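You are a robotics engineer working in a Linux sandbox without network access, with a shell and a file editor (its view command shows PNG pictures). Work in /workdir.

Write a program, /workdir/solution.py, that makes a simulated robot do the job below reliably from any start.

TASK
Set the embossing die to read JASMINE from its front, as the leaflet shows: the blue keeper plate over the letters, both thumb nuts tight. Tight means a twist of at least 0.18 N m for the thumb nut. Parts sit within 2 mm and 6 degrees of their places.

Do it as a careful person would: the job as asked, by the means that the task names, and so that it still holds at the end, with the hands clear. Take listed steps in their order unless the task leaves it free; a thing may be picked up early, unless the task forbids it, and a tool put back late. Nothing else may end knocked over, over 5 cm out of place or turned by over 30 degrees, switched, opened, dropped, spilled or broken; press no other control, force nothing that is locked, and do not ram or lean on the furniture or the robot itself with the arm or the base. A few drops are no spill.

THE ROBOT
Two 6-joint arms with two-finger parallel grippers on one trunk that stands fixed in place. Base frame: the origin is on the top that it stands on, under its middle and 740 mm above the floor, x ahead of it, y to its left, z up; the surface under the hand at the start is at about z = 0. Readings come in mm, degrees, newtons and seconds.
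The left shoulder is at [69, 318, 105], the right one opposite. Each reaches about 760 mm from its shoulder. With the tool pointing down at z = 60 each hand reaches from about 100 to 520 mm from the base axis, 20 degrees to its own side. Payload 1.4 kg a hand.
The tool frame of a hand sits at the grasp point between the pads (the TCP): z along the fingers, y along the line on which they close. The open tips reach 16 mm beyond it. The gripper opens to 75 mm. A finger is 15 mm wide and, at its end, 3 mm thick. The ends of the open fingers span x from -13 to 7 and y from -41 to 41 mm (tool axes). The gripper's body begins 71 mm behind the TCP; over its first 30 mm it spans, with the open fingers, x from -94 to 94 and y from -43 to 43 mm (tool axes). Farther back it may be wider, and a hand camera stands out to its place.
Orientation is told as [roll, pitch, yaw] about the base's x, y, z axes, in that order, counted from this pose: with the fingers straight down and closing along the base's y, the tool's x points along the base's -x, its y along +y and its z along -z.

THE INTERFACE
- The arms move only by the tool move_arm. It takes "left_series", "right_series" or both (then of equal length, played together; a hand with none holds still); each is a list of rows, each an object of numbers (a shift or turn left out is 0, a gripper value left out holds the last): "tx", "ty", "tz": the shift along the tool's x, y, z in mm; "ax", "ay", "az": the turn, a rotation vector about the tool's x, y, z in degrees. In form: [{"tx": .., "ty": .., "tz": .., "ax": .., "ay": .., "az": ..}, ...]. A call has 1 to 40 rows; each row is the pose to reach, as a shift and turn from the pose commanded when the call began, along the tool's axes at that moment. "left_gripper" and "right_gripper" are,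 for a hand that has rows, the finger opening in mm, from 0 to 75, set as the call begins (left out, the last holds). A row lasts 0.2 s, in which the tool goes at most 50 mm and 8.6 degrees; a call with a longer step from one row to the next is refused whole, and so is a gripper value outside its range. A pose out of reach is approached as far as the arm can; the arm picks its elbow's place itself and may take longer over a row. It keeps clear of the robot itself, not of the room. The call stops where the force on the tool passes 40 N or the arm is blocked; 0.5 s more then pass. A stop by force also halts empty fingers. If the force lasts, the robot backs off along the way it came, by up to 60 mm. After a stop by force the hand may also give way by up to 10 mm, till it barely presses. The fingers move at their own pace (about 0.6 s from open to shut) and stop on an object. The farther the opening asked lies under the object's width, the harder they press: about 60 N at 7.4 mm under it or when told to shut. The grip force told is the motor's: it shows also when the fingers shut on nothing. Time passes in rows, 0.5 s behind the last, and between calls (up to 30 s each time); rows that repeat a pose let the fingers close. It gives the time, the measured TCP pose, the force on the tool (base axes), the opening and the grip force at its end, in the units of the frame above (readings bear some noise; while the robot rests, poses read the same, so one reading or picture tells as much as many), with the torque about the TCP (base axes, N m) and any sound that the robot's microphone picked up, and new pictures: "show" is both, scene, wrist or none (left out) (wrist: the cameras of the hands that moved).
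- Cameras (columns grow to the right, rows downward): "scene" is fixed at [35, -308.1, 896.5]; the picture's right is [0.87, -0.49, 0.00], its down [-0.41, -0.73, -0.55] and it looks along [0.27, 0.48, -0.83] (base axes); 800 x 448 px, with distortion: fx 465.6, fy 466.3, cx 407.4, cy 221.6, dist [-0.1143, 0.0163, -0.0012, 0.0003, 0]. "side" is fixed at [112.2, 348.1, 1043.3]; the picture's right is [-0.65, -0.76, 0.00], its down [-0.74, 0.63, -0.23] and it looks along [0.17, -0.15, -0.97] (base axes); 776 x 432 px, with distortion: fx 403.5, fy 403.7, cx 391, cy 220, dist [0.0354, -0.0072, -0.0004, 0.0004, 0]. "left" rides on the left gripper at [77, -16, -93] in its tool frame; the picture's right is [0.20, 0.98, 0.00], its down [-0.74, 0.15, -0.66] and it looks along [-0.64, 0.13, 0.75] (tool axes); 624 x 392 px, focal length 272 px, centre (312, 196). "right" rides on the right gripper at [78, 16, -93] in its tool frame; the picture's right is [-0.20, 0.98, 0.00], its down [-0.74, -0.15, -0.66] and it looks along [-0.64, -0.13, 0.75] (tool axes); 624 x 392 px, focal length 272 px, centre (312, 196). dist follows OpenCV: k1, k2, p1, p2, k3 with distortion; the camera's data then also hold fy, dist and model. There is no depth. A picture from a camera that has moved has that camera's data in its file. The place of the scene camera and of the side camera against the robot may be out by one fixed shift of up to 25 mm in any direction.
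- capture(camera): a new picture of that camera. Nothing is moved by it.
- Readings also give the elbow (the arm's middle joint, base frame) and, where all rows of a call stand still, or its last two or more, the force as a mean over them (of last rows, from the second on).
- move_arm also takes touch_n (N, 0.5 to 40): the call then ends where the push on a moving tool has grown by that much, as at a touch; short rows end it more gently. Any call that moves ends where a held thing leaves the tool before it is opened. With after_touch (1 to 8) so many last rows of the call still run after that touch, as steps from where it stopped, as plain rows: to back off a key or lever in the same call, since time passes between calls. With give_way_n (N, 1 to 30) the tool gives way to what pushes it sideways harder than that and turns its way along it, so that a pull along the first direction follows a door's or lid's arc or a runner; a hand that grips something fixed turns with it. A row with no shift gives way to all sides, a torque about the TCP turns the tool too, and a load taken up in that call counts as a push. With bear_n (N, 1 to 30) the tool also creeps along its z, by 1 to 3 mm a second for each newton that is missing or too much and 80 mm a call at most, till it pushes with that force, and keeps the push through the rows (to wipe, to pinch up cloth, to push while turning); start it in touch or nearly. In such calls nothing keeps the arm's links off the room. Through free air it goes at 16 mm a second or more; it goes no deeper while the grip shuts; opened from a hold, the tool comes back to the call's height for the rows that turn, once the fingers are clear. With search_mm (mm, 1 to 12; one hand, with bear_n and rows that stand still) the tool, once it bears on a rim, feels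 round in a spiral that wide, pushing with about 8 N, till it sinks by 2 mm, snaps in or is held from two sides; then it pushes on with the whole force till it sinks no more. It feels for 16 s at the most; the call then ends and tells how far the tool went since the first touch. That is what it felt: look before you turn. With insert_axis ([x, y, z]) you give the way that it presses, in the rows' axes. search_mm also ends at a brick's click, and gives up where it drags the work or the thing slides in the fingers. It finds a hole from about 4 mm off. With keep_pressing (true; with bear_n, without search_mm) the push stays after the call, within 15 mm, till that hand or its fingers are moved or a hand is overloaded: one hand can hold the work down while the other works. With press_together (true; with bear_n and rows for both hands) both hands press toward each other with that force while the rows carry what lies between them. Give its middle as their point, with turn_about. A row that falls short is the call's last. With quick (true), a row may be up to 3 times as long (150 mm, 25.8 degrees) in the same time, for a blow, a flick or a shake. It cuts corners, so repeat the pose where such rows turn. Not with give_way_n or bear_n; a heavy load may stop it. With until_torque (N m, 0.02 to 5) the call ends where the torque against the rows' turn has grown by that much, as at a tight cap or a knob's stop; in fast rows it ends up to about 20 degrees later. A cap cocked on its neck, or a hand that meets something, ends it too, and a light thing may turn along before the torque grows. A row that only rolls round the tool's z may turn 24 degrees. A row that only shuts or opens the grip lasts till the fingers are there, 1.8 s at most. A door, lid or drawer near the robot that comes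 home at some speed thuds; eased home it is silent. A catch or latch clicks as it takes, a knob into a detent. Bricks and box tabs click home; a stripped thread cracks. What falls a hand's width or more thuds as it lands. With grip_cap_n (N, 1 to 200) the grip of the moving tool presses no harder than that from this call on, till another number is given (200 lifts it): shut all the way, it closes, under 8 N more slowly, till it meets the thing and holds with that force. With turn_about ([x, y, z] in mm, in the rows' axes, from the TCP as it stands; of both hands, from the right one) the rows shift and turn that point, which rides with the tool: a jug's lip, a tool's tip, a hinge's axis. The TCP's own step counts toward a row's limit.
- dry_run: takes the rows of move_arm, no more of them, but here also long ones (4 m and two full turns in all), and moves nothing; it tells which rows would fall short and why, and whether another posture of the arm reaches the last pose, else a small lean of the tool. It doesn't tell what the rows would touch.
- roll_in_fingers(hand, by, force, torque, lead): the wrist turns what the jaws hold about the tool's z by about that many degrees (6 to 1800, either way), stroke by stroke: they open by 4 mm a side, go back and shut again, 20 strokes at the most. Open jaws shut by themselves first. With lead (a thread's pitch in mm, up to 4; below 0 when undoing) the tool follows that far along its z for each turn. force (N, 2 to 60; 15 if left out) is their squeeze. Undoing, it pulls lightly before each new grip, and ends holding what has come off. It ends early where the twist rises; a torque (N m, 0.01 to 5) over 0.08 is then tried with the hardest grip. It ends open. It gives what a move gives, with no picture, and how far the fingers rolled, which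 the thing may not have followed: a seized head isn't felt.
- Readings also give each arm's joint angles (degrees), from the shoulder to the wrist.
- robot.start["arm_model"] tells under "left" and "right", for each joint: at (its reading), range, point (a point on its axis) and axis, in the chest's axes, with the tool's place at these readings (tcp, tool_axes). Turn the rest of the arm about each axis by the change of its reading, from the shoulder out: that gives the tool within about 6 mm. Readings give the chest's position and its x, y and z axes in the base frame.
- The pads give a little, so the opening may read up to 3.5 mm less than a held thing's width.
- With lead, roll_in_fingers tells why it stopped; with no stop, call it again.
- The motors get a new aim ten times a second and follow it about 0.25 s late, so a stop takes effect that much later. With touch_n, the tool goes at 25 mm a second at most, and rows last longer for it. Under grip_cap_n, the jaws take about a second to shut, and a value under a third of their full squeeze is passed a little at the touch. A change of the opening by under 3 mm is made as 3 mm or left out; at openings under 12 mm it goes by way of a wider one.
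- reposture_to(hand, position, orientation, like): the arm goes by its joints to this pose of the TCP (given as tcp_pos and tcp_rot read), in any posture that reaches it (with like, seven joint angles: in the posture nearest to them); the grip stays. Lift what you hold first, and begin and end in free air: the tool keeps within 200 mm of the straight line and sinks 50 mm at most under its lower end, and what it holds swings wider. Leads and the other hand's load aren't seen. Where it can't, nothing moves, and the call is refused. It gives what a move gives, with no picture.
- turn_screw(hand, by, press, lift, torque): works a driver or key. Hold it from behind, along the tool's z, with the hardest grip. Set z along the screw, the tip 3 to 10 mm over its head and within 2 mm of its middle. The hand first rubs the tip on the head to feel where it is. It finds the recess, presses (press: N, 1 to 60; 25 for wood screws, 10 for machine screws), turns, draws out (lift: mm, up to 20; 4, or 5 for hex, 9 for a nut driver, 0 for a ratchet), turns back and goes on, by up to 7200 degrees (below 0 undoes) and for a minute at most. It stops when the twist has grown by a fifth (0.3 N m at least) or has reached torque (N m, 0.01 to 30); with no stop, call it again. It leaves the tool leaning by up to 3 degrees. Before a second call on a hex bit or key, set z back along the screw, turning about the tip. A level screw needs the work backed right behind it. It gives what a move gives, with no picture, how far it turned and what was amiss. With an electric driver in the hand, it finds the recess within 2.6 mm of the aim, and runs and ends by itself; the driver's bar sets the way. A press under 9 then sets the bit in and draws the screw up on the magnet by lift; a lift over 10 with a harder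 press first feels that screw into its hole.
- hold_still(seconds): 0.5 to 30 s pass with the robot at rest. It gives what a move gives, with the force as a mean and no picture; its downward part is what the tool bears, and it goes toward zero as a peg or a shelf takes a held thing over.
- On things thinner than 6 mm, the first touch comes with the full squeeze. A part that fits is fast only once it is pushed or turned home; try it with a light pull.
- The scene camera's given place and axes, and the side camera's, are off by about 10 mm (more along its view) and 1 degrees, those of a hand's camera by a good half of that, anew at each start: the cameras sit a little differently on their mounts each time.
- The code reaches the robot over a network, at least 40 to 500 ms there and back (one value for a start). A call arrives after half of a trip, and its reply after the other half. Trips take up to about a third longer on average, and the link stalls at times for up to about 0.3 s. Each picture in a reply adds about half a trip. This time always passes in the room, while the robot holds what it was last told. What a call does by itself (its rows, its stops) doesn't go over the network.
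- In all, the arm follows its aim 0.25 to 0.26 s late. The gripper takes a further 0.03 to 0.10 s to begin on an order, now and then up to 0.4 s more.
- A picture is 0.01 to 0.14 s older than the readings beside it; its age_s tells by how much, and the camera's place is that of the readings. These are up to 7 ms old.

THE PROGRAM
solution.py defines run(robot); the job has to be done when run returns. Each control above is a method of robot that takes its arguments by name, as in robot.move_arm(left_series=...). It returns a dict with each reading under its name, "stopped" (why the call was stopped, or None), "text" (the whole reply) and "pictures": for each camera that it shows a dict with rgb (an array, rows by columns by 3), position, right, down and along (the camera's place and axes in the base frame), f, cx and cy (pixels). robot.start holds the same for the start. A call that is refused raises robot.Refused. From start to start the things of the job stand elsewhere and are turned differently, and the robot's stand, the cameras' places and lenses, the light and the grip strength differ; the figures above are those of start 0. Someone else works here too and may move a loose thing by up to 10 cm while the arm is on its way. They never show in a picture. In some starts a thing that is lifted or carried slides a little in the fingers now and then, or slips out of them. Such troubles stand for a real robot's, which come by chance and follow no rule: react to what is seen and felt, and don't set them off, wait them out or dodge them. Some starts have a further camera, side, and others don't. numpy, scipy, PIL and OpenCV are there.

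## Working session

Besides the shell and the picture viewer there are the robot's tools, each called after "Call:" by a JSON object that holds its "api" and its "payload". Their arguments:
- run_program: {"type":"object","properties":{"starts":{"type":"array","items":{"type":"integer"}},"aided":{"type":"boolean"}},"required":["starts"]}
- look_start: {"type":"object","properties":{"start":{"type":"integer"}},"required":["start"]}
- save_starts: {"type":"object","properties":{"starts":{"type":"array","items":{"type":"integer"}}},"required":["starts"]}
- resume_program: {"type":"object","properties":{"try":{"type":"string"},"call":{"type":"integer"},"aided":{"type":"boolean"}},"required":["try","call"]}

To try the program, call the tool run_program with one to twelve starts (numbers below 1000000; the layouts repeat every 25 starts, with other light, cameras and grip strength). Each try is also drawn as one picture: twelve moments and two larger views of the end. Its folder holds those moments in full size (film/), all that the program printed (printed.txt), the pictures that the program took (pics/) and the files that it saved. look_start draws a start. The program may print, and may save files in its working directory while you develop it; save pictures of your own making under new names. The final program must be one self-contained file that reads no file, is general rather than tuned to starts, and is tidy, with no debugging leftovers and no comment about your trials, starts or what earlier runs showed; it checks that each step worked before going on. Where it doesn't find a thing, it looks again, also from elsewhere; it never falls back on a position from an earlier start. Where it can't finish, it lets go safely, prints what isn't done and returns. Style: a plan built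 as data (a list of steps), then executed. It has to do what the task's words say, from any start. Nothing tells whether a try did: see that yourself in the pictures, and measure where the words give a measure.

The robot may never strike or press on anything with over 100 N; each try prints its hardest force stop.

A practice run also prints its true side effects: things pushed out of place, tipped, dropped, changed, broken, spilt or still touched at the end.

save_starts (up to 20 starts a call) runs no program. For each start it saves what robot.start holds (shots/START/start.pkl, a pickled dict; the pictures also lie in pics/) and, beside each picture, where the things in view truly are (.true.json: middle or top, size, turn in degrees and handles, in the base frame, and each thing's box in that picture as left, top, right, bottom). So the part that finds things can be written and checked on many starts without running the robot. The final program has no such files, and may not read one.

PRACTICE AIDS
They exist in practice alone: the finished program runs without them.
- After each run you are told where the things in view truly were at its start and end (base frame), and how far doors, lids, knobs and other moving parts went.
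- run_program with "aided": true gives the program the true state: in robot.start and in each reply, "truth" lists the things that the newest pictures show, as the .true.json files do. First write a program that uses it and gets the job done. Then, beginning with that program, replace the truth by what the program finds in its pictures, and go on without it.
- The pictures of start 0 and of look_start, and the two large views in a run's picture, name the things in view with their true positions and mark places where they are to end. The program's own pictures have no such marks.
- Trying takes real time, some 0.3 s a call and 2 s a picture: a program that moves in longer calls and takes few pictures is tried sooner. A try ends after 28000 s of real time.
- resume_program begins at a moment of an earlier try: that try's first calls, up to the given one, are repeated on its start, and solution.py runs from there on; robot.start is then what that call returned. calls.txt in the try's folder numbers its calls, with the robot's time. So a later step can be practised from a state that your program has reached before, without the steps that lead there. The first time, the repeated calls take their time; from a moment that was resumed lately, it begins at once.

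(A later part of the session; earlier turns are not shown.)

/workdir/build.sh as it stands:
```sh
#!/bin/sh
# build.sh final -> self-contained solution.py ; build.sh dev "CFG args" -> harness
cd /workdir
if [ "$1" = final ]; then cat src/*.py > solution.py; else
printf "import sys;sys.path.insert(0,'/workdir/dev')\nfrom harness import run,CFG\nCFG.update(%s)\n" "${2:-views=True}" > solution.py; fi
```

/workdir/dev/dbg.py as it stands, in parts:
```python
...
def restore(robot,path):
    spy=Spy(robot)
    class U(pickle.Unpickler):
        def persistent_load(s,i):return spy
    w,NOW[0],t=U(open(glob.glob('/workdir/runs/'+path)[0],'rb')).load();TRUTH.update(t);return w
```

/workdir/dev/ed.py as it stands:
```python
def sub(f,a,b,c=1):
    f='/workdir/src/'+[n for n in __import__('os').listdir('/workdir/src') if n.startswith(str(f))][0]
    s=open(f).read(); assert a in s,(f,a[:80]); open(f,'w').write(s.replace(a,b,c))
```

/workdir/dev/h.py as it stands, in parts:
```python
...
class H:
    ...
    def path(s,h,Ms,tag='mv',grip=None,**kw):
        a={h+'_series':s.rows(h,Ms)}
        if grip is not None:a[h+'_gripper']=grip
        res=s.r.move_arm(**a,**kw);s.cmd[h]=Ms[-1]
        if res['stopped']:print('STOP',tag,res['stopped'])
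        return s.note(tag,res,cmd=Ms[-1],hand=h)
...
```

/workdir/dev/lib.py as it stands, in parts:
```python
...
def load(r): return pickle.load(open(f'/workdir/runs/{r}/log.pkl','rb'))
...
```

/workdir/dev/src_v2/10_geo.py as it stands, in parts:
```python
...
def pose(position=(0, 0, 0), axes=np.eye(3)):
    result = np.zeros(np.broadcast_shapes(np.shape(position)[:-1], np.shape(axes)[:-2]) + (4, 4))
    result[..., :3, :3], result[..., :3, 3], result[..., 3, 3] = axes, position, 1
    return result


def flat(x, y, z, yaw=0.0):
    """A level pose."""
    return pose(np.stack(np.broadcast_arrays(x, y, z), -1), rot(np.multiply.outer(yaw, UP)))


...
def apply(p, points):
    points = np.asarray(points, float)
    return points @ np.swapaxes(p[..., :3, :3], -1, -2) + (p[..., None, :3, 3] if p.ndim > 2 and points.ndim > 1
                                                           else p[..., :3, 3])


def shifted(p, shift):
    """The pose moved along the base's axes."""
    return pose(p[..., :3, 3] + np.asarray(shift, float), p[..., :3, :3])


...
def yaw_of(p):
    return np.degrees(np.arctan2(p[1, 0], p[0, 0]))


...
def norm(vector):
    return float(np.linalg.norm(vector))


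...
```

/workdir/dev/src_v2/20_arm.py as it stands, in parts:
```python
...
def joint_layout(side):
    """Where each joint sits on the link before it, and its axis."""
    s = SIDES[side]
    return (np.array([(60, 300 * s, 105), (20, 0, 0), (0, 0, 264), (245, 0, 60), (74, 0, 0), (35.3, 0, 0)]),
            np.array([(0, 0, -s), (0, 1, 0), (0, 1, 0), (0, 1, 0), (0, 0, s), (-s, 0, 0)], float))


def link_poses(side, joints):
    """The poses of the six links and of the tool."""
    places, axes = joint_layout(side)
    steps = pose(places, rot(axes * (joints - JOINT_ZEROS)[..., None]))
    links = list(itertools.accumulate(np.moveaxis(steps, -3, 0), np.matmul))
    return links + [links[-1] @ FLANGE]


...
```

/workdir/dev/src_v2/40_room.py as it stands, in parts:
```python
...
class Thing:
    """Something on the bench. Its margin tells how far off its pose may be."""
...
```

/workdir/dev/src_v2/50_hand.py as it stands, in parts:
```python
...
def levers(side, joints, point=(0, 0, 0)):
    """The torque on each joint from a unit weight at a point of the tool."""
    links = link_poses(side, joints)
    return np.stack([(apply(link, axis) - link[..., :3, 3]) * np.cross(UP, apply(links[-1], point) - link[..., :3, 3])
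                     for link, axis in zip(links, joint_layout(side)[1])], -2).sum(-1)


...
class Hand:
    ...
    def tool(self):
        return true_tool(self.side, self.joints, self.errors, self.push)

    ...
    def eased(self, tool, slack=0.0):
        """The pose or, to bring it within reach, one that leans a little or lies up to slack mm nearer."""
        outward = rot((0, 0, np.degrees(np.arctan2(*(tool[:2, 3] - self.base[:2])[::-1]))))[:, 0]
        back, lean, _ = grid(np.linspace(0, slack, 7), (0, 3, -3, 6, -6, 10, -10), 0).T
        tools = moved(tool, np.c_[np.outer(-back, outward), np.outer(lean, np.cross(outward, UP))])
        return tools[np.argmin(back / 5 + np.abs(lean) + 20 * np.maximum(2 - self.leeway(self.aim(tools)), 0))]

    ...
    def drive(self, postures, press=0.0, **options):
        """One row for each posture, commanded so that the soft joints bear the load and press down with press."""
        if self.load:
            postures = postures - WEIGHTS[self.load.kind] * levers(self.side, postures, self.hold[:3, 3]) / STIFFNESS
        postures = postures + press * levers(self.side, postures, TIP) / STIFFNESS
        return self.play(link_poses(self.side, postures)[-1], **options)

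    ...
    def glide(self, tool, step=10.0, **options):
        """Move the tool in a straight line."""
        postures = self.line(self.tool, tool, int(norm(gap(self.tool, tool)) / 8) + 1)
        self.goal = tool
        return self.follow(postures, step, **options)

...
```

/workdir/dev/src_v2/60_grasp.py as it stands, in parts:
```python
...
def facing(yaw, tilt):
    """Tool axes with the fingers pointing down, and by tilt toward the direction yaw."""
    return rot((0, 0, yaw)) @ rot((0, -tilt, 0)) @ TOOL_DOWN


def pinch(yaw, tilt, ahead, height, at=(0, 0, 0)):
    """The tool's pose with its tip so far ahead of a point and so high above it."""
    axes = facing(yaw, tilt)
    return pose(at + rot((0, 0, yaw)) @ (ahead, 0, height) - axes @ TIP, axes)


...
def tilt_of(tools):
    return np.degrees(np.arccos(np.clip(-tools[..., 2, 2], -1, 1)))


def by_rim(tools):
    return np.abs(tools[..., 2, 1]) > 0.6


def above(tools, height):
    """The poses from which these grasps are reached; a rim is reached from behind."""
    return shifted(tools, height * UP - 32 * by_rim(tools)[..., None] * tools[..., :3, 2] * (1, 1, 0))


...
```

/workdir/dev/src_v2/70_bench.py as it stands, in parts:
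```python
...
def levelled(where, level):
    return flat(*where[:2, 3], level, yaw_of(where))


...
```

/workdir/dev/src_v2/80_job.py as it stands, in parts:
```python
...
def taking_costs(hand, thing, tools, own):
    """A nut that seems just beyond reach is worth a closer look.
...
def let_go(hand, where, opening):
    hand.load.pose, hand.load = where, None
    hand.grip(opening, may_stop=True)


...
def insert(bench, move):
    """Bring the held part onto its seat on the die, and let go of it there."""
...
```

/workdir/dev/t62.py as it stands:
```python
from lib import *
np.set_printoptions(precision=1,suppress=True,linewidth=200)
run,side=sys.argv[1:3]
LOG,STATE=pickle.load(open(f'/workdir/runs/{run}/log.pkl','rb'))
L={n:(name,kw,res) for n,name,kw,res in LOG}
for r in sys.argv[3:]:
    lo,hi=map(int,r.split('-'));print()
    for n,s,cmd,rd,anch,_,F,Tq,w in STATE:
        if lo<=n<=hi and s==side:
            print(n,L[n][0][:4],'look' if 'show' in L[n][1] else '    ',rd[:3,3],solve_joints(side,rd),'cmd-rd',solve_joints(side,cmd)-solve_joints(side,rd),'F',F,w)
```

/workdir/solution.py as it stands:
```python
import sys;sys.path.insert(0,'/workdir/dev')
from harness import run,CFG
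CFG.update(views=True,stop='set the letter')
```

```bash
cd /workdir && python3 dev/t62.py 056_start108 left 135-143 2>&1 | cut -c1-220; python3 dev/t62.py 056_start108 right 152-158 76-83 90-96 116-122 2>&1 | cut -c1-220; sed -n 120,215p src/70_bench.py; grep -n PLATE_BOXES -A3 src/34*.py | head
```

```text
135 move      [613.3 133.2  20.3] [ 30.2  48.1  91.5 -17.2 128.5 -62.7] cmd-rd [ 0.2  0.8  0.1 -0.3  0.3  0.5] F [-0.2  0.8  2. ] 22.2
136 move      [614.2 132.2  20.2] [ 30.2  48.4  91.  -16.9 128.5 -62.7] cmd-rd [-0.  -0.1  0.1 -0.2 -0.   0.1] F [ 1.7 -1.3 -0.8] 22.2
137 move look [614.1 132.2  20.1] [ 30.2  48.3  91.  -16.8 128.5 -62.6] cmd-rd [-0.  -0.1  0.2 -0.3  0.   0. ] F [ 1.5 -1.3 -0.6] 22.2
138 move      [625.5 131.5  16.4] [ 29.5  50.2  88.  -15.8 126.9 -63.7] cmd-rd [-1.   1.8 -0.5  1.1 -0.9 -0.2] F [-5.3 -0.1  3. ] 21.8
139 move      [640.1 133.   16.4] [ 28.4  52.2  84.  -14.3 125.3 -64.6] cmd-rd [-1.   1.7 -0.2  1.1 -0.3  0. ] F [-7.   1.5  3.2] 21.8
140 move      [640.7 141.9   7.3] [ 27.6  53.2  83.8 -13.7 125.5 -65. ] cmd-rd [-0.2  0.7  0.1  0.5 -0.4  0.4] F [-1.9  0.8  2.5] 0.0
141 move      [645.1 141.7  16.5] [ 27.6  53.2  83.2 -15.3 126.5 -65.3] cmd-rd [-0.2  0.7  0.7  2.1 -1.5  0.7] F [ 0.2 -0.6  1.6] 21.8
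142 move      [640.4 141.5  18.4] [ 27.8  52.   84.8 -15.5 126.3 -64.3] cmd-rd [ 0.1 -0.8 -0.   0.2 -0.3  0.1] F [ 3.7 -1.9 -2.6] 21.8
143 move      [613.8 133.2  17.9] [ 30.1  48.5  91.3 -17.3 128.4 -62.6] cmd-rd [ 0.2 -1.2  0.9 -0.9  0.2  0.1] F [ 3.3 -1.2 -1.2] 21.8

152 move      [620.2 146.4  46.6] [ 40.3  62.3  64.9 -15.6 111.6 103. ] cmd-rd [-0.  -0.3  0.3 -0.3 -0.2 -0.1] F [ 0.9  0.6 -0.1] 22.2
153 move look [620.2 146.3  46.5] [ 40.2  62.3  65.  -15.6 111.6 103. ] cmd-rd [ 0.  -0.3  0.3 -0.2 -0.1 -0.1] F [-1.   0.4  0.8] 22.2
154 move      [632.3 152.4  41.3] [ 39.8  66.4  56.6 -10.2 110.8 102.5] cmd-rd [-0.4  2.   0.3  1.1 -0.4 -0.8] F [-6.1 -4.5  3.9] 21.8
155 move      [644.3 158.3  41.5] [ 39.3  70.6  48.5  -6.7 109.8 102. ] cmd-rd [-0.5  1.9  0.3  1.6  0.1 -0.5] F [-5.8 -2.9  2.8] 21.8
156 move      [648.7 164.3  63.5] [ 39.4  70.7  47.5 -10.6 109.7 100.1] cmd-rd [-0.6  1.8  1.4  5.5  0.2  1.4] F [-3.5 -0.4  3.7] 9.0
157 move      [618.  146.  144.6] [ 40.3  54.   57.4   0.5 111.5 103.1] cmd-rd [ 0.2 -2.1 -0.5 -2.4  0.8 -0.2] F [ 2.6  2.3 -2.5] 7.8
158 move      [617.9 144.9 148.2] [ 40.2  53.6  57.5   0.8 111.4 103. ] cmd-rd [ 0.1 -2.3 -0.7 -3.2  0.5 -0.4] F [ 2.5  1.4 -3.1] 7.8

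76 move      [ 685.  -121.1   39.6] [  4.7  58.6  72.2 -16.3  56.4  75.8] cmd-rd [-0.   0.   0.1 -0.1 -0.  -0.1] F [-3.4 -0.3  0.9] 22.2
77 move look [ 685.  -121.1   39.6] [  4.7  58.6  72.2 -16.3  56.4  75.8] cmd-rd [-0.   0.   0.1 -0.1 -0.  -0.1] F [-4.6  0.7  0.3] 22.2
78 move      [ 698.3 -116.1   36.3] [  5.2  62.   65.3 -11.9  57.3  76.2] cmd-rd [ 0.8  1.7  0.1  0.9  1.  -0.1] F [-6.4 -1.7  3.4] 22.2
79 move      [ 709.5 -110.    36.9] [ 5.8 64.7 60.  -9.6 58.6 76.8] cmd-rd [ 0.9  2.1 -0.4  1.3  0.4 -0.3] F [-6.6 -2.7  2.9] 22.2
80 move      [ 705.9 -101.5   26.6] [ 6.6 65.6 59.9 -9.5 58.6 77. ] cmd-rd [ 0.2  1.1 -0.3  1.2  0.5 -0.4] F [-2.8 -0.7  2.4] 0.0
81 move      [ 709.7 -100.1   38. ] [  6.6  65.6  58.9 -10.5  58.1  77.4] cmd-rd [ 0.2  1.2  0.7  2.2  0.9 -0.8] F [2.  0.  0.7] 21.8
82 move      [ 708.2 -101.2   39.6] [  6.5  64.9  60.3 -11.9  58.   76.5] cmd-rd [-0.  -1.1  0.4  0.5 -0.3 -0.3] F [ 5.3  0.6 -2.5] 21.8
83 move      [ 685.7 -119.    39.1] [  4.8  59.   71.9 -16.9  56.4  75.3] cmd-rd [-0.3 -1.2  0.7  0.  -0.2 -0. ] F [ 8.8  0.9 -2.6] 21.8

90 move      [684.6 -93.   43.8] [ 13.8  51.4  87.9 -29.6  87.2  91.6] cmd-rd [-0.   0.1 -0.2  0.3 -0.1 -0.1] F [ 2.3  0.5 -0.6] 22.2
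91 move look [684.6 -93.   43.7] [ 13.8  51.4  87.9 -29.7  87.2  91.6] cmd-rd [-0.   0.  -0.2  0.3 -0.  -0.2] F [ 2.   0.  -0.5] 22.2
92 move      [697.8 -86.7  38.7] [ 14.   54.6  81.7 -25.5  87.   91.2] cmd-rd [ 0.1  1.9 -0.3  2.2  0.8 -0.7] F [-6.5 -1.5  3.3] 22.2
93 move      [712.2 -86.4  38.7] [ 13.7  57.4  75.8 -22.1  86.8  91.8] cmd-rd [ 0.   1.9  0.   1.7  1.  -0.5] F [-7.8 -2.4  4.6] 22.2
94 move      [715.1 -86.1  44.2] [ 13.8  57.5  75.3 -22.7  87.3  91.8] cmd-rd [-0.1  1.9  0.6  2.3  0.5 -0.5] F [-4.2 -0.7  4. ] 11.3
95 move      [684.3 -94.4  79.4] [ 13.7  46.9  86.8 -23.6  87.1  91.4] cmd-rd [ 0.1 -1.3  0.3 -1.4 -0.3 -0.3] F [ 6.9  1.5 -2.7] 11.3
96 move      [ 466.8 -170.1   69.7] [ -2.2  18.1 135.6 -35.   46.   69. ] cmd-rd [-0.3 -1.3  0.4 -0.6 -0.7 -0.5] F [ 3.3 -0.3 -1.2] 11.3

116 move      [718.  -39.5  45.5] [ 15.6  63.4  63.  -16.3  79.6  88.1] cmd-rd [ 0.1 -0.1 -0.1  0.2  0.  -0.1] F [ 4.5  0.8 -1.6] 22.2
117 move look [718.  -39.3  45. ] [ 15.7  63.5  62.9 -16.2  79.6  88.1] cmd-rd [ 0.1 -0.2  0.   0.1  0.  -0.1] F [-0.3  0.8 -0.2] 22.2
118 move      [732.4 -34.1  39.2] [15.8 68.5 52.9 -9.8 80.  88.2] cmd-rd [ 0.5  1.8  0.6  1.   0.9 -0.1] F [-5.7 -3.6  4.2] 22.2
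119 move      [744.  -30.3  39.9] [16.  72.7 44.4 -5.5 80.6 88.3] cmd-rd [ 0.6  2.4 -0.7  1.8  0.5 -0.2] F [-7.8 -3.7  4.1] 22.2
120 move      [745.6 -28.9  44.2] [16.1 72.8 44.2 -6.6 80.7 88.7] cmd-rd [ 0.5  2.4 -0.5  2.8  0.4 -0.6] F [-5.1 -1.4  2.7] 10.9
121 move      [715.6 -38.8  76.7] [ 15.9  59.5  62.6 -11.4  80.3  88.2] cmd-rd [-0.1 -1.2 -0.5 -1.1 -0.7 -0.3] F [ 4.8  1.4 -2. ] 10.9
122 move      [ 493.6 -255.7   73.3] [-11.5  16.2 138.8 -40.2  55.3  75.4] cmd-rd [-0.1 -0.6  0.4 -1.9 -0.6  0.1] F [ 3.  -0.5 -2.7] 10.9
                view.camera = moved(told, least_squares(misses, np.zeros(6), loss="soft_l1").x)
        self.glimpses = []

    # -------- the hands' cameras

    def hider(self, *seen):
        """A test for points that lie behind loose things other than those to be seen."""
        things = [thing for thing in self.things if thing.kind in WIDTHS and thing not in seen and not thing.margin]
        return lambda points, eye: np.any([np.zeros(len(points), bool)]
                                          + [thing.hides(points, eye) for thing in things], 0)

    def level_of(self, kind, where):
        if kind in STANCES:
            return 4.0 * (self.all("tray")[0].distance(np.r_[where[:2, 3], 2]) <= 0)
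        return min(LEVELS[kind], key=lambda z: abs(z - where[2, 3]))

    def learn(self, hand, thing, found):
        """Take a sighting in; gives the thing's pose as this hand has to reckon with it here."""
        seen = inverse(hand.tool) @ found.pose
        level = self.level_of(thing.kind, found.pose)
        self.calibration.add(hand, found, level, thing.kind == "die")
        thing.pose, thing.margin = levelled(hand.tool @ seen, level), 0
        if thing.kind == "plate" and level:
            self.things[:] = [other for other in self.things if other.kind != "rest"]
            self.things.append(Thing("rest", levelled(thing.pose, 0)))
        if thing.kind == "die":
            thing.pose = flat(*self.calibration.die[:2], DIE_TOP, self.calibration.die[2])
            for part in self.things:
                part.pose = part.pose if part.seat is None else thing.pose @ part.seat
        return hand.tool @ seen

    def see_die(self, hand, view):
        """The die's pose as this view shows it; the expected one if the view tells nothing."""
        parts = [part for part in self.things if part.seat is not None and part.kind != "nut"]
        spread = hand.doubt * np.array([2, 2, 1.2, 0.4, 0.4, 0.4])
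        starts = [((0, 0, 0), (10, 7, 5, 3.5, 2.5, 2))] + [(start, (4, 3, 2, 2)) for start in
                                                           ((0, 0, 0), (2, 0, 0), (-2, 0, 0), (0, 2, 0), (0, -2, 0))]
        shape, hidden = filled_die_shape(parts), self.hider(*parts)
        found = max((fit([view], shape, self.die.pose, spread, reaches, hidden, 1.0, start)
                     for start, reaches in starts), key=Fit.merit)
        return self.learn(hand, self.die, found) if found.share > 0.5 and found.count > 60 else self.die.pose

    def spot(self, hand, view, thing, near, span, turn=None):
        """The thing's pose if it shows within span of a place and within turn of its yaw, else None."""
        if thing.fallen:
            return self.spot_fallen(hand, view, thing, near, span)
        kind, doubt = thing.kind, hand.doubt
        pattern = PATTERNS[thing.letter or kind]
        yaws = ALL_YAWS[kind] if kind != "block" else np.arange(0, 360, 8)
        if turn is not None and kind != "nut":
            yaws = yaw_of(thing.pose) + np.arange(-turn, turn + 1, 3)
        step = {"block": 0.7, "nut": 1.5}.get(kind, 2.5)
        others = [other.pose[:2, 3] for other in self.all(kind) if other is not thing and not other.margin]
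        places = [(score, where) for level in LEVELS[kind] for score, where in search(
            [view], pattern, np.r_[near[:2], level], span, step, yaws, 1 if span < 30 else 3, 25)
            if score > (0.16 if kind == "tray" else 0.25) and all(norm(other - where[:2, 3]) > 14 for other in others)]
        if kind == "tray":
            if not places:
                return None
            thing.pose, thing.margin = places[0][1], 0
            return thing.pose
        if kind == "block":
            places = [place for place in places if self.reads_as(view, place[1], thing.letter)]
        guesses = [levelled(where, self.level_of(kind, where)) for _, where in places]
        if kind != "block" or thing.letter in SYMMETRIC:
            guesses = [pointing(where, thing.pose[:3, 0]) for where in guesses]
        if doubt > 2:
            guesses = [shifted(guess, z * UP) for guess in guesses for z in (-12, 0, 12)]
        if kind == "die" and not thing.margin:
            leans = (0, -3, 3, -6, 6) if doubt > 2 else (0,)
            guesses += list(view.camera @ pose(axes=rot(grid(leans, leans, 0))) @ inverse(view.camera) @ thing.pose)
        if not guesses:
            return None
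        spread, noise = np.array([15, 15, 3 * doubt, doubt, doubt, 0.1 if kind == "nut" else 4]), 0.5
        if kind == "plate":
            spread, noise = 0.45 * spread, 1.5
        reaches = (6, 5, 3.5, 2.5, 2) if kind == "block" else (14, 10, 8, 7, 5, 3.5, 2.5, 2)
        found = best_fit(view, thing.shape(), guesses, spread, reaches, self.hider(thing), noise)
        if kind in ("die", "plate"):
            guesses = [found.pose @ pose((x, 0, 0)) for x in (-40, -20, -10, 0, 10, 20, 40)]
            found = best_fit(view, thing.shape(), guesses, spread, reaches[2:], self.hider(thing), noise)
        if found.share < 0.55 or found.count < (25 if kind in ("block", "nut") else 150):
            return None
        return self.learn(hand, thing, found)

    def spot_fallen(self, hand, view, thing, near, span):
        """The same for a part that may have fallen; it no longer counts as such if it stands as it should."""
        others = [other for other in self.things if other is not thing and not other.margin]
        for found in fit_fallen(view, thing, others, near, span, self.hider(thing)):
            level, lean = (0, 2.5) if thing.kind == "plate" else (self.level_of(thing.kind, found.pose), 9)
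            if lean_of(found.pose) > lean or abs(found.pose[2, 3] - level) > 5:
                thing.pose, thing.margin, thing.fallen = nearest_twin(thing, found.pose), 0, True
                return thing.pose
            was_fallen, thing.fallen = thing.fallen, False
            where = self.spot(hand, view, thing, found.pose[:3, 3], 10)
            if where is not None:
118:PLATE_BOXES = [(-123.6, 123.6, -23.4, -10.3, 0, 7.9), (-123.6, 123.6, 10.3, 23.4, 0, 7.9),
119-               (-123.6, -69.6, -11, 11, 0, 7.9), (69.6, 123.6, -11, 11, 0, 7.9)]
120-NUT_RADIUS, NUT_HUB, NUT_TOP, NUT_HOLE, HUB_RADIUS = 14.15, 6.75, 17.75, 4.0, 8.9
121-
--
134:    samples = samples[~behind_boxes(samples[:, :3], eye, PLATE_BOXES)]
135-    return np.vstack([samples] + [circle(x, PLATE_HOLE, PLATE_TOP, 1, ANY, 16) for x in STUDS])
136-
137-
```

```bash
cd /workdir && cat > dev/t74.py <<'E'
from lib import *
import glob,re,sys
np.set_printoptions(precision=1,suppress=True,linewidth=200)
for d in sorted(glob.glob('/workdir/runs/'+(sys.argv[1] if len(sys.argv)>1 else '0[3-9]*')+'_start*')):
    try:LOG,STATE=pickle.load(open(d+'/log.pkl','rb'));txt=open(d+'/out.txt').read().split('\n')
    except Exception as e:continue
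    L={n:(name,kw,res) for n,name,kw,res in LOG}
    S={(s[0],s[1]):s for s in STATE}
    kind=None
    for line in txt:
        m=re.match(r'\[(\d+)\|\d+s\] move (\w+)',line)
        if m:kind=m.group(2)
        m=re.match(r'\[(\d+)\|\d+s\] play \d+ 0 ',line)
        if not m:continue
        n=int(m.group(1))
        if n not in L:continue
        side='left' if 'left_series' in L[n][1] else 'right'
        if (n-1,side) not in S or (n-3,side) not in S:continue
        _,_,cmd,rd,_,_,F,Tq,w=S[n-1,side]
        if not by_rim(rd) or w<15:continue
        base=joint_layout(side)[0][0];out=(rd[:3,3]-base)*(1,1,0);out/=norm(out);ac=np.cross(UP,out)
        head=rd[:3,2]*(1,1,0);head/=norm(head)
        after=S[n,side]
        print(d[-13:].lstrip('/s'),n,kind,side[0],'obl %4.0f'%np.degrees(np.arcsin(head@ac)),'lag %5.1f'%((cmd[:3,3]-rd[:3,3])@ac),'tilt %.0f'%tilt_of(rd),'jump',after[3][:3,3]-rd[:3,3],'w',after[-1],'' if after[-1]>6 else 'MISS')
E
cd dev && python3 t74.py 2>&1 | tail -90
```

```text
ns/033_start3 67 nut r obl   20 lag   8.3 tilt 68 jump [1.6 2.8 4.9] w 11.2 
ns/033_start3 117 plate r obl   -1 lag  -4.2 tilt 70 jump [ 9.1  7.5 35.7] w 8.8 
ns/034_start3 61 nut r obl   -2 lag  -2.6 tilt 70 jump [ 3.  -0.2  4.7] w 11.2 
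ns/034_start3 100 plate r obl   -0 lag  -1.3 tilt 72 jump [ -2.6  -2.1 -10.3] w 0.0 MISS
ns/034_start3 122 plate r obl  -12 lag  -3.6 tilt 72 jump [ -0.7  -0.9 -10.3] w 0.0 MISS
ns/034_start3 141 plate r obl  -12 lag  -2.5 tilt 72 jump [-1.5 -1.  -9.8] w 0.0 MISS
ns/034_start3 159 plate r obl  -11 lag  -5.0 tilt 68 jump [11.4  5.7 38.2] w 9.0 
ns/035_start3 76 nut r obl   19 lag   9.9 tilt 70 jump [2.1 5.9 5.1] w 11.0 
ns/035_start3 112 plate r obl   -0 lag  -2.4 tilt 68 jump [11.7  8.3 40.1] w 8.8 
036_start33 67 nut r obl   20 lag  10.4 tilt 69 jump [2.  2.4 3.7] w 11.1 
036_start33 85 nut r obl    6 lag   5.1 tilt 69 jump [1.7 1.7 4.8] w 11.2 
036_start35 84 nut r obl   14 lag  10.4 tilt 64 jump [2.5 5.6 4.2] w 11.2 
044_start26 68 nut r obl   -1 lag   2.9 tilt 66 jump [2.3 0.5 4.8] w 11.4 
044_start52 124 nut r obl  -14 lag  -5.1 tilt 62 jump [10.   2.6 33.3] w 11.1 
044_start58 63 nut r obl   19 lag  10.1 tilt 69 jump [1.5 4.7 4. ] w 11.2 
044_start58 80 nut r obl    5 lag   5.1 tilt 69 jump [2.3 1.4 4.5] w 11.2 
046_start26 63 nut r obl   -1 lag   2.3 tilt 66 jump [2.2 0.  4.9] w 11.4 
046_start35 84 nut r obl   20 lag  11.3 tilt 64 jump [1.5 3.1 2.7] w 11.2 
047_start32 100 nut r obl   23 lag   9.7 tilt 63 jump [2.6 5.7 5.1] w 11.0 
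047_start42 63 nut r obl   23 lag   9.4 tilt 65 jump [-2.   8.7 -3.9] w 0.0 MISS
047_start42 82 nut r obl   16 lag   8.4 tilt 65 jump [2.5 2.1 5.5] w 11.1 
047_start42 100 nut r obl   10 lag   6.2 tilt 65 jump [2.4 2.3 4.8] w 11.3 
049_start37 74 nut r obl   14 lag   8.9 tilt 65 jump [2.3 5.8 4.6] w 11.1 
049_start37 121 plate r obl   17 lag   0.1 tilt 64 jump [11.7  8.9 39.7] w 8.5 
049_start40 60 nut r obl   26 lag  11.2 tilt 66 jump [-2.5  8.4 -4.5] w 0.0 MISS
049_start40 77 nut r obl   26 lag  11.2 tilt 66 jump [-2.2  8.5 -3.1] w 0.0 MISS
049_start40 94 nut r obl   15 lag   9.0 tilt 65 jump [1.6 2.4 4.3] w 11.3 
049_start40 113 plate r obl  -18 lag -10.2 tilt 64 jump [11.2  2.  21.1] w 11.3 
050_start45 87 plate r obl  -18 lag  -8.8 tilt 65 jump [ 7.9  5.3 20.6] w 10.6 
050_start45 125 nut r obl   14 lag   7.6 tilt 66 jump [1.9 1.6 3.8] w 11.0 
053_start103 76 nut r obl    3 lag   4.0 tilt 69 jump [2.6 0.9 5.2] w 11.4 
053_start103 116 plate r obl   -1 lag  -3.3 tilt 68 jump [11.7  6.8 36. ] w 9.3 
056_start108 80 nut r obl   23 lag  10.5 tilt 69 jump [ -3.6   8.5 -10.3] w 0.0 MISS
056_start108 94 nut r obl   -1 lag  -2.3 tilt 69 jump [2.9 0.3 5.5] w 11.3 
056_start108 120 nut r obl    5 lag   6.4 tilt 69 jump [1.6 1.4 4.3] w 10.9 
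056_start108 156 plate r obl  -20 lag  -6.9 tilt 69 jump [ 4.4  6.  22. ] w 9.0 
```

```bash
cd /workdir
ls runs/056_start108/*.pkl; cat dev/t18.py | head -40; grep -n RIM_OPENING src/*.py dev/harness.py
```

```text
runs/056_start108/ck_fetchparts_62.pkl
runs/056_start108/ck_findfront_0.pkl
runs/056_start108/ck_findnuts_46.pkl
runs/056_start108/ck_setJ_166.pkl
runs/056_start108/log.pkl
runs/056_start108/views.pkl
import os;os.chdir('/tmp')
from harness import *
L=pickle.load(open('/workdir/dev/layouts.pkl','rb'))
class R:pass
def bench_for(s):
    r=R();r.start=start(s);b=Bench(r);b.survey();T=L[s]['things'];tray=b.all('tray')[0];leaf=b.all('leaflet')[0];del b.things[1:]
    b.things.append(Thing('die',flat(*L[s]['die'][:2],24,L[s]['die'][2])))
    import lay
    b.views={n:lay.true_view(s,n) for n in b.views}
    for t in T:
        n=t['name'];x,y,_=t['centre'];P=flat(x,y,t['foot_top_z'][0],t['yaw'])
        k={'letter tray':'tray','plate rest':'rest','keeper plate':'plate','thumb nut':'nut','leaflet':'leaflet'}.get(n,'block')
        if k=='leaflet':P=flat(x,y,0,t['yaw'])@pose((0,-25,0))
        b.things.append(Thing(k,P,20*(k=='leaflet'),n[7].upper() if k=='block' else None))
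    if not b.all('leaflet'):leaf.margin=20;b.things.append(leaf)
    if not b.all('tray'):tray.margin=0;b.things.append(tray)
    for h in b.hands:h.doubt=1
    return b
if __name__=='__main__':
  for s in map(int,sys.argv[1:]):
    b=bench_for(s);o=[];t0=time.time()
    def name(th,m):return f"{'FLIP' if th.kind=='plate' and m.final and m.goal[0,0]<0 else ''}{th.letter or th.kind[:2]}{m.hand.side[0]}{180-lean_of(m.grasp):.0f}:{m.cost:.1f}"+('' if m.final else '@%d,%d>'%tuple(m.goal[:2,3]))
    def do(th):
        seats=seats_of(b,th)
        for _ in range(3):
            try:m=lib.choose_move(b,th,seats)
            except Trouble as e:o.append(f'!!{e}');break
            o.append(name(th,m))
            if m.final:break
            th.pose=levelled(m.goal,0)
        th.seat=seats[0];th.pose=b.die.pose@th.seat
    order=letter_order(b) if all(b.block(c) for c in WORD) else []
    for _ in range(5):
        th,m=next_fetch(b)
        if th is None:break
        o.append(name(th,m));th.pose=levelled(m.goal,0)
    o.append('|')
    for th in order:do(th)
    do(b.all('plate')[0])
    for _ in range(2):
src/60_grasp.py:5:RIM_TILT, RIM_OPENING = 66.0, 22.0
src/60_grasp.py:49:    tools = [pinch(yaw, tilt, 0, 0, lower_tip - RIM_OPENING / 2 * facing(yaw, tilt)[:, 0])
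src/80_job.py:16:    return RIM_OPENING if by_rim(grasp) else min(75.0, WIDTHS[thing.kind] + 19 + 8 * (thing.kind == "plate"))
src/80_job.py:298:    opening = RIM_OPENING if by_rim(tool) else hand.width + 12
```

```bash
cd /workdir && cat > /tmp/e1.py <<'E'
import sys;sys.path.insert(0,'/workdir/dev')
from ed import sub
sub('50','''def levers(side, joints, point=(0, 0, 0)):
    """The torque on each joint from a unit weight at a point of the tool."""
    links = link_poses(side, joints)
    return np.stack([(apply(link, axis) - link[..., :3, 3]) * np.cross(UP, apply(links[-1], point) - link[..., :3, 3])
                     for link, axis in zip(links, joint_layout(side)[1])], -2).sum(-1)
''','''def levers(side, joints, point=(0, 0, 0), force=-UP):
    """The torque on each joint from a force at a point of the tool."""
    links = link_poses(side, joints)
    place = apply(links[-1], point)
    return np.stack([(apply(link, axis) - link[..., :3, 3]) * np.cross(place - link[..., :3, 3], force)
                     for link, axis in zip(links, joint_layout(side)[1])], -2).sum(-1)
''')
sub('50','''    def drive(self, postures, press=0.0, **options):
        """One row for each posture, commanded so that the soft joints bear the load and press down with press."""
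''','''    def drive(self, postures, press=0.0, aside=0.0, **options):
        """One row for each posture, commanded so that the soft joints bear the load
        and the fingertips press down and aside with these forces."""
''')
sub('50','''postures + press * levers(self.side, postures, TIP) / STIFFNESS''','''postures + levers(self.side, postures, TIP, aside - press * UP) / STIFFNESS''')
sub('60','''RIM_TILT, RIM_OPENING = 66.0, 22.0''','''RIM_TILT, RIM_OPENINGS = 66.0, {"nut": 22.0, "plate": 28.0}''')
sub('60','''lower_tip - RIM_OPENING / 2 * facing''','''lower_tip - RIM_OPENINGS[kind] / 2 * facing''')
sub('80','''    return RIM_OPENING if by_rim(grasp) else min(75.0, WIDTHS[thing.kind] + 19 + 8 * (thing.kind == "plate"))
''','''    if by_rim(grasp):
        return RIM_OPENINGS[thing.kind]
    return min(75.0, WIDTHS[thing.kind] + 19 + 8 * (thing.kind == "plate"))
''')
sub('80','''    opening = RIM_OPENING if by_rim(tool) else hand.width + 12
    let_go(hand, move.goal if thing.toppled else levelled(move.goal, 0), opening)
''','''    let_go(hand, move.goal if thing.toppled else levelled(move.goal, 0), hand.width + 12)
''')
sub('80','''def take(bench, thing, move):''','''def slide_under(hand, tool):
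    """Slide the lower finger along the bench top and under a rim, against the drag that would bend the arm aside."""
    across = np.cross(UP, tool[:3, 3] - hand.base)
    across /= norm(across)
    for share in (0.62, 0.3, -0.06):
        goal = hand.eased(shifted(tool, (above(tool, 0) - tool)[:3, 3] * share), 9)
        way = gap(hand.tool, goal)[:2]
        hand.glide(goal, 2, press=2, aside=2 * across * (across[:2] @ way) / max(norm(way), 6))
    hand.drive(hand.aim(goal)[None], press=2)


def take(bench, thing, move):''')
sub('80','''    for share in (0.4, -0.06) if by_rim(tool) else ():
        hand.glide(hand.eased(shifted(tool, (above(tool, 0) - tool)[:3, 3] * share), 9), 2, press=2)
''','''    if by_rim(tool):
        slide_under(hand, tool)
''')
E
python3 /tmp/e1.py; grep -n "by_rim" src/65*.py src/70*.py; sed -n '/^def toppled_grasps/,/^def /p' src/65*.py; sed -n '/^def restore/,/^def /p' dev/dbg.py
```

```text
def toppled_grasps(thing, floor):
    """Sets of the tool's poses in a toppled part's own frame, one for each direction of closing, with their costs."""
    axes, middle = thing.pose[:3, :3], thing.middle
    headings = [np.degrees(np.arctan2(y, x)) for x, y, z in axes.T[::-2] if abs(z) < 0.75][:1]
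    for yaw in np.add.outer(headings or [0], np.arange(0, 360, 30 if thing.kind == "nut" else 90)).ravel():
        closing = np.abs(facing(yaw, 0)[:, 1] @ axes)
        square = max(closing[2], np.hypot(*closing[:2]) if thing.kind == "nut" else closing.max())
        if square > 0.9:
            tools = np.array([pinch(yaw, tilt, 0.07 * tilt, max(-4, floor + 2.8 + 0.1 * abs(tilt) - middle[2]), middle)
                              for tilt in SWING])
            yield inverse(thing.pose) @ tools, np.abs(SWING) / 40 + 40 * (1 - square)


def righting_attitudes(kind, grasp):
def restore(robot,path):
    spy=Spy(robot)
    class U(pickle.Unpickler):
        def persistent_load(s,i):return spy
    w,NOW[0],t=U(open(glob.glob('/workdir/runs/'+path)[0],'rb')).load();TRUTH.update(t);return w
```

```bash
cd /workdir && cat > dev/t75.py <<'E'
import os;os.chdir('/tmp')
from harness import *
class R:pass
b,_=restore(R(),'056_start108/ck_setJ_166.pkl')
pl=b.all('plate')[0];b.things.append(Thing('rest',flat(749,95,0,-26)))
print([(t.kind,t.pose[:2,3].round(),round(yaw_of(t.pose)),t.margin) for t in b.things if t.kind in('leaflet','rest','die')])
def mk(turns,mores,depth=-108):
    found=[(end+turn,RIM_TILT+more,rot((0,0,end))@(depth-more/3,np.clip(-0.3*turn,-13,13),-9),3+abs(turn)/30+more) for end in (0,180) for turn in turns for more in mores]
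    tools=[pinch(yaw,tilt,0,0,lt-14*facing(yaw,tilt)[:,0])@pose(axes=rot((0,0,roll))) for yaw,tilt,lt,_ in found for roll in(-90,90)]
    return np.array(tools),np.repeat([c for *_,c in found],2),np.repeat([(f[0],f[1]) for f in found],2,0)
for name,G in (('now',mk(range(-50,51,10),(0,))),('flat',mk(range(-50,51,10),(0,3))),('turn',mk(range(-80,81,10),(0,))),('both',mk(range(-80,81,10),(0,3,6)))):
  for dx,dy,dyaw in ((0,0,0),(11,8,-9),(12,10,-11),(15,14,-13),(20,0,0),(30,-10,0),(20,-20,10),(0,20,-12),(30,20,-15)):
    pl.pose=flat(749+dx,95+dy,14,-26+dyaw);o=[]
    for h in b.hands:
        c=lib.taking_costs(h,pl,G[0],G[1]);k=np.argmin(c);o.append(f'{h.side[0]} {c[k]:.1f} {G[2][k] if np.isfinite(c[k]) else ""} n={np.isfinite(c).sum()}')
    print(name,dx,dy,dyaw,*o,sep='  ')
E
cd dev && python3 t75.py
```

```text
Traceback (most recent call last):
  File "/workdir/dev/t75.py", line 4, in <module>
    b,_=restore(R(),'056_start108/ck_setJ_166.pkl')
        ~~~~~~~^^^^^^^^^^^^^^^^^^^^^^^^^^^^^^^^^^^^
  File "/workdir/dev/dbg.py", line 39, in restore
    spy=Spy(robot)
  File "/workdir/dev/dbg.py", line 8, in __init__
    def __init__(s,r):s.r=r;s.start=r.start;s.Refused=r.Refused;s.keep(r.start)
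                                    ^^^^^^^
AttributeError: 'R' object has no attribute 'start'
```

```bash
cd /workdir/dev && sed -i "s/^b,_=restore(R(),/r=R();r.start=start(8);r.Refused=Exception\nb,_=restore(r,/" t75.py && python3 t75.py
```

```text
[('die', array([516., -46.]), -1, 0), ('leaflet', array([546., 292.]), -6, 20), ('rest', array([757.,  97.]), -35, 0.0), ('rest', array([749.,  95.]), -26, 0.0)]
now  0  0  0  l 5.2 [40. 66.] n=3  r 5.4 [40. 66.] n=3
now  11  8  -9  l inf  n=0  r inf  n=0
now  12  10  -11  l inf  n=0  r inf  n=0
now  15  14  -13  l inf  n=0  r inf  n=0
now  20  0  0  l inf  n=0  r inf  n=0
now  30  -10  0  l inf  n=0  r inf  n=0
now  20  -20  10  l inf  n=0  r 5.3 [40. 66.] n=1
now  0  20  -12  l inf  n=0  r inf  n=0
now  30  20  -15  l inf  n=0  r inf  n=0
flat  0  0  0  l 5.2 [40. 66.] n=6  r 5.4 [40. 66.] n=7
flat  11  8  -9  l inf  n=0  r inf  n=0
flat  12  10  -11  l inf  n=0  r inf  n=0
flat  15  14  -13  l inf  n=0  r inf  n=0
flat  20  0  0  l inf  n=0  r inf  n=0
flat  30  -10  0  l inf  n=0  r inf  n=0
flat  20  -20  10  l inf  n=0  r 5.3 [40. 66.] n=2
flat  0  20  -12  l inf  n=0  r inf  n=0
flat  30  20  -15  l inf  n=0  r inf  n=0
turn  0  0  0  l 5.2 [40. 66.] n=4  r 5.4 [40. 66.] n=8
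turn  11  8  -9  l 5.9 [60. 66.] n=1  r 6.0 [60. 66.] n=3
turn  12  10  -11  l 5.9 [60. 66.] n=1  r 6.0 [60. 66.] n=2
turn  15  14  -13  l inf  n=0  r inf  n=0
turn  20  0  0  l inf  n=0  r inf  n=0
turn  30  -10  0  l inf  n=0  r inf  n=0
turn  20  -20  10  l inf  n=0  r 5.3 [40. 66.] n=3
turn  0  20  -12  l 6.2 [70. 66.] n=2  r 6.3 [70. 66.] n=3
turn  30  20  -15  l inf  n=0  r inf  n=0
both  0  0  0  l 5.2 [40. 66.] n=13  r 5.4 [40. 66.] n=26
both  11  8  -9  l 5.9 [60. 66.] n=3  r 6.0 [60. 66.] n=9
both  12  10  -11  l 5.9 [60. 66.] n=3  r 6.0 [60. 66.] n=8
both  15  14  -13  l inf  n=0  r 9.8 [80. 69.] n=2
both  20  0  0  l inf  n=0  r inf  n=0
both  30  -10  0  l inf  n=0  r inf  n=0
both  20  -20  10  l inf  n=0  r 5.3 [40. 66.] n=6
both  0  20  -12  l 6.2 [70. 66.] n=6  r 6.3 [70. 66.] n=9
both  30  20  -15  l inf  n=0  r inf  n=0
```

```bash
cd /workdir && cat > /tmp/e2.py <<'E'
import sys;sys.path.insert(0,'/workdir/dev')
from ed import sub
sub('60','''        found = [(end + turn, RIM_TILT, rot((0, 0, end)) @ (-108, -0.3 * turn, -9), 3 + abs(turn) / 30)
                 for end in (0, 180) for turn in range(-50, 51, 10)]
''','''        found = [(end + turn, RIM_TILT + more, rot((0, 0, end)) @ (-108 - more / 3, np.clip(-0.3 * turn, -12, 12), -9),
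                  3 + more + abs(turn) / 30 + max(0, abs(turn) - 50) / 10)
                 for end in (0, 180) for turn in range(-80, 81, 10) for more in (0, 3)]
''')
E
python3 /tmp/e2.py; awk 'length>120' src/*.py; awk '$2>195 && $2<222' runs/056_start108/calls.txt; ./build.sh dev "views=True,stop='set the letter',resume='056_start108/ck_fetch*'"
```

```text
61 199.1 s move_arm
62 200.0 s move_arm
63 217.2 s move_arm
64 218.1 s move_arm
65 219.6 s move_arm
66 221.6 s move_arm
```

Call:
{"api": "resume_program", "payload": {"try": "056_start108", "call": 62, "aided": true}}

```text
start 108: the program ran to its end; ended at 401 s after 65 calls; force stops 0; side effects: none; picture: runs/057_start108/film.png
truly, at the start (base frame, mm): letter j block middle [334.0, 61.0, 19.0], turned 14.0 degrees; letter a block middle [288.0, 50.0, 19.0], turned 14.0 degrees; letter s block middle [321.0, 116.0, 19.0], turned 14.0 degrees; letter m block middle [181.0, 81.0, 19.0], turned 14.0 degrees; letter i block middle [274.0, 104.0, 19.0], turned 14.0 degrees; letter n block middle [148.0, 15.0, 19.0], turned 14.0 degrees; letter e block middle [194.0, 27.0, 19.0], turned 14.0 degrees; keeper plate middle [752.0, 102.0, 18.0], turned -25.0 degrees; thumb nut middle [768.0, -14.0, 9.0], turned -86.0 degrees; thumb nut middle [732.0, -84.0, 9.0], turned -15.0 degrees; leaflet middle [552.0, 311.0, 133.0], turned -5.0 degrees; letter l block middle [227.0, 93.0, 19.0], turned 14.0 degrees; letter tray middle [234.0, 65.0, 7.0], turned 14.0 degrees; letter o block middle [241.0, 38.0, 19.0], turned 14.0 degrees; letter t block middle [134.0, 70.0, 19.0], turned 14.0 degrees; plate rest middle [752.0, 102.0, 7.0], turned -25.0 degrees
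truly, at the end (base frame, mm): letter j block middle [334.0, 61.0, 19.0], turned 14.0 degrees; letter a block middle [288.0, 50.0, 19.0], turned 14.0 degrees; letter s block middle [321.0, 116.0, 19.0], turned 14.0 degrees; letter m block middle [181.0, 81.0, 19.0], turned 14.0 degrees; letter i block middle [274.0, 104.0, 19.0], turned 14.0 degrees; letter n block middle [148.0, 15.0, 19.0], turned 14.0 degrees; letter e block middle [194.0, 27.0, 19.0], turned 14.0 degrees; keeper plate middle [392.0, -255.0, 4.0], turned -69.0 degrees; thumb nut middle [522.0, -240.0, 9.0], turned -86.0 degrees; thumb nut middle [518.0, -148.0, 9.0], turned -14.0 degrees; letter o block middle [241.0, 38.0, 19.0], turned 14.0 degrees; letter tray middle [234.0, 65.0, 7.0], turned 14.0 degrees
```

```bash
cd /workdir && cut -c1-170 runs/057_start108/out.txt; cd dev; python3 t74.py 057; python3 t62.py 057_start108 right 73-80; python3 t62.py 057_start108 left 108-122
```

```text
[62|0s] ===== fetch the far parts
[62|0s] move nut right cost 6.6 tilt 66 spot [ 510. -160.    0.] 0 rim True
[64|218s] spot r nut 20 [-3.29 -2.17  0.37 -0.24  0.44 -0.02] 0.93 63 [725. -96.   0.] 0 [([768.0, -14.0, 9.0], -86.0, 0), ([732.0, -84.0, 9.0], -15.0, 0)]
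[69|229s] again [-1.04  0.26 -1.22  0.   -0.12  0.  ] 0.13 8
[73|240s] play 1 None None w 22.2 0.0 [0.01 0.05 0.07] [ 2.7 -0.7  2. ] 
[74|241s] play 2 0 None w 11.3 57.1 [0.03 0.   0.04] [2.7 0.  2.6] 
[81|258s] set down nut lean 0 [ 510. -160.    0.]
[83|262s] spot r nut 150 [ 1.54  5.17 -2.12  0.34  0.51  0.03] 0.93 71 [ 512. -155.    0.] 0 [([768.0, -14.0, 9.0], -86.0, 0), ([518.0, -148.0, 9.0], -14.0, 0)]
[83|262s] move nut right cost 7.0 tilt 66 spot [ 510. -250.    0.] 0 rim True
[85|278s] spot r nut 20 [-4.74 -3.23 -0.08 -0.23  0.34  0.  ] 0.88 68 [763. -26.   0.] 0 [([768.0, -14.0, 9.0], -86.0, 0), ([518.0, -148.0, 9.0], -14.0, 0)]
[89|286s] again [-0.62  0.41 -0.05 -0.01 -0.12  0.  ] 0.21 14
[93|301s] play 1 None None w 22.2 0.0 [ 0.01  0.15 -0.03] [5.4 1.9 1.8] 
[94|302s] play 2 0 None w 11.3 57.1 [ 0.02 -0.03  0.02] [-2.  -1.4  1.9] 
[102|321s] set down nut lean 0 [ 510. -250.    0.]
[104|326s] spot r nut 150 [ 3.18  0.92 -5.15 -0.6   0.38  0.01] 0.86 63 [ 513. -249.    0.] 0 [([522.0, -240.0, 9.0], -86.0, 0), ([518.0, -148.0, 9.0], -14.0, 0)]
[104|326s] move plate left cost 9.2 tilt 66 spot [ 390.  -250.    12.5] -60 rim True
[108|347s] spot l plate 20 [-0.03 -2.89 -0.32 -0.01 -0.17 -0.12] 0.80 344 [750.  96.  14.] -26 ([752.0, 102.0, 18.0], -25.0, 0)
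[111|352s] again [-0.73 -0.51 -0.13  0.02 -0.11 -0.04] 0.83 199
[115|361s] play 1 None None w 27.7 0.1 [ 0.02  0.05 -0.01] [ 0.5 -0.7  2.2] 
[116|362s] play 2 0 None w 8.2 57.1 [-0.18 -0.81  0.19] [ 4.3 -2.6  0.9] 
[123|384s] set down plate lean 0 [ 390.  -250.    12.5]
[127|401s] spot r plate 150 [ -7.44 -11.76   0.64  -0.28  -0.11  -9.27] 0.81 369 [ 383. -262.    0.] -69 ([392.0, -255.0, 4.0], -69.0, 0)
[127|401s] done: fetch the far parts
[127|401s] ===== set the letter J
[127|401s] real 311.1247696876526 cpu 38.729813564
057_start108 74 nut r obl   24 lag   2.6 tilt 69 jump [1.4 0.9 3.3] w 11.3 
057_start108 94 nut r obl    5 lag   0.5 tilt 69 jump [1.1 0.6 5. ] w 11.3 

73 move      [ 707.4 -104.4   37.3] [ 6.1 65.  59.2 -9.1 57.6 76.8] cmd-rd [ 0.3  1.4  0.   1.   0.9 -0.3] F [ 2.7 -0.7  2. ] 22.2
74 move      [ 708.8 -103.5   40.6] [  6.2  65.   59.5 -10.6  57.7  77. ] cmd-rd [ 0.3  1.4 -0.3  2.6  0.9 -0.5] F [2.7 0.  2.6] 11.3
75 move      [ 684.9 -120.7   73.8] [ 4.7 55.1 69.9 -9.5 56.4 75.7] cmd-rd [-0.2 -1.5  0.3 -0.8 -0.6  0. ] F [ 5.1  0.3 -2. ] 11.3
76 move      [ 496.  -168.9   71.8] [ -0.7  21.  131.6 -36.3  51.4  73.1] cmd-rd [-0.2 -1.5  0.8 -1.4 -0.4 -0.2] F [ 4.1 -0.1 -2.7] 11.3
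77 move      [ 493.3 -170.2   38.2] [ -0.9  27.1 133.7 -44.6  51.4  72.9] cmd-rd [0.  1.4 0.5 0.5 0.9 0. ] F [-1.4  0.7  3.2] 11.3
78 move      [ 493.4 -169.4   39.2] [ -0.8  27.1 133.7 -44.8  51.3  73. ] cmd-rd [-0.1  1.4  0.5  0.7  0.9 -0.1] F [-0.6  0.1  1. ] 23.0
79 move      [ 493.9 -168.7   36.3] [ -0.6  27.6 133.7 -45.1  51.7  73.1] cmd-rd [ 0.1  0.5 -0.8 -0.1  0.1  0.3] F [-2.4 -0.3  1.7] 23.0
80 move      [ 473.2 -188.2   37.8] [ -4.   24.3 138.6 -45.6  48.9  71.1] cmd-rd [-0.3 -0.7  0.5 -0.4 -0.7 -0.6] F [ 2.4  0.5 -0.9] 23.0

108 move look [614.6 140.   55.2] [ 29.4  43.4  90.7 -11.8 127.8 -62.8] cmd-rd [ 0.5  1.  -0.7  0.4  0.7  0.4] F [-2.8  1.8  1.2] 27.7
109 move      [615.7 134.3  57.4] [ 29.9  43.9  89.2 -10.6 128.2 -62.4] cmd-rd [ 0.3  0.9 -0.3 -0.4  0.4 -0. ] F [-4.1  2.8  0.3] 27.7
110 move      [615.5 133.6  23.5] [ 30.   48.   90.7 -16.4 128.4 -62.7] cmd-rd [ 0.2  0.7  0.5 -0.7  0.2 -0.4] F [-0.8  0.3  1.4] 27.7
111 move look [615.4 133.5  23.5] [ 30.   48.   90.7 -16.4 128.4 -62.7] cmd-rd [ 0.2  0.7  0.5 -0.7  0.2 -0.4] F [0.8 0.1 1.6] 27.7
112 move      [621.8 135.9  18.3] [ 29.5  49.8  88.5 -15.3 128.4 -63.2] cmd-rd [-0.9  1.4 -0.1  0.5 -1.2 -0.2] F [-7.9  2.6  3.4] 27.7
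113 move      [632.  138.2  18.9] [ 28.7  51.   86.  -14.5 127.4 -63.8] cmd-rd [-0.9  1.4  0.   0.4 -0.7 -0.1] F [-4.3 -0.4  3. ] 27.7
114 move      [643.  140.5  19.5] [ 27.8  52.6  82.7 -13.2 126.7 -64.4] cmd-rd [-0.9  1.3  0.4  0.3 -0.7 -0.1] F [-2.5 -0.1  2.1] 27.7
115 move      [643.  139.9  19.4] [ 27.9  52.6  82.9 -13.6 126.6 -64.3] cmd-rd [-0.3  0.6  0.7  0.7 -1.2  0.3] F [ 0.5 -0.7  2.2] 27.7
116 move      [657.1 142.3  50.4] [ 27.4  52.1  81.5 -19.7 128.8 -62.7] cmd-rd [ 0.2  1.1  2.1  6.9 -3.3 -1.4] F [ 4.3 -2.6  0.9] 8.2
117 move      [615.6 131.5 130.5] [ 30.2  37.5  82.5   2.3 128.  -63.1] cmd-rd [ 0.1 -1.9 -0.8 -2.6  0.9  0.2] F [ 0.5  0.4 -4.2] 7.8
118 move      [ 323.  -152.   106.7] [ 76.   32.9  93.1   4.4 137.4 -52.6] cmd-rd [ 0.  -1.7 -0.7 -2.   1.8  0.3] F [ 0.2  1.  -2.6] 7.8
119 move      [ 329.9 -163.4   52.6] [ 75.8  40.6  98.2 -16.3 139.2 -51.4] cmd-rd [-0.2  1.9  1.   3.5 -1.1 -1.2] F [0.3 0.5 3.8] 7.8
120 move      [ 326.4 -153.8   27.1] [ 75.8  42.2  99.  -12.8 138.3 -52. ] cmd-rd [-0.2  0.4  0.3  0.1 -0.2 -0.6] F [ 0.  -0.9 -0.5] 19.9
121 move      [ 325.3 -152.2   17.5] [ 75.8  43.   99.1 -11.9 137.4 -52.9] cmd-rd [-0.1  0.5  0.1 -0.1 -0.1 -0.4] F [-0.7  1.2 -1.3] 19.9
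122 move      [ 296.6 -144.2   18.2] [ 79.1  40.4 103.1 -11.  139.7 -49.3] cmd-rd [ 0.1 -0.9  0.5  0.1  0.6  0.2] F [ 1.1 -3.1 -1.9] 19.9
```

```bash
cd /workdir; ./build.sh dev "views=True"
```

```text
(no output)
```

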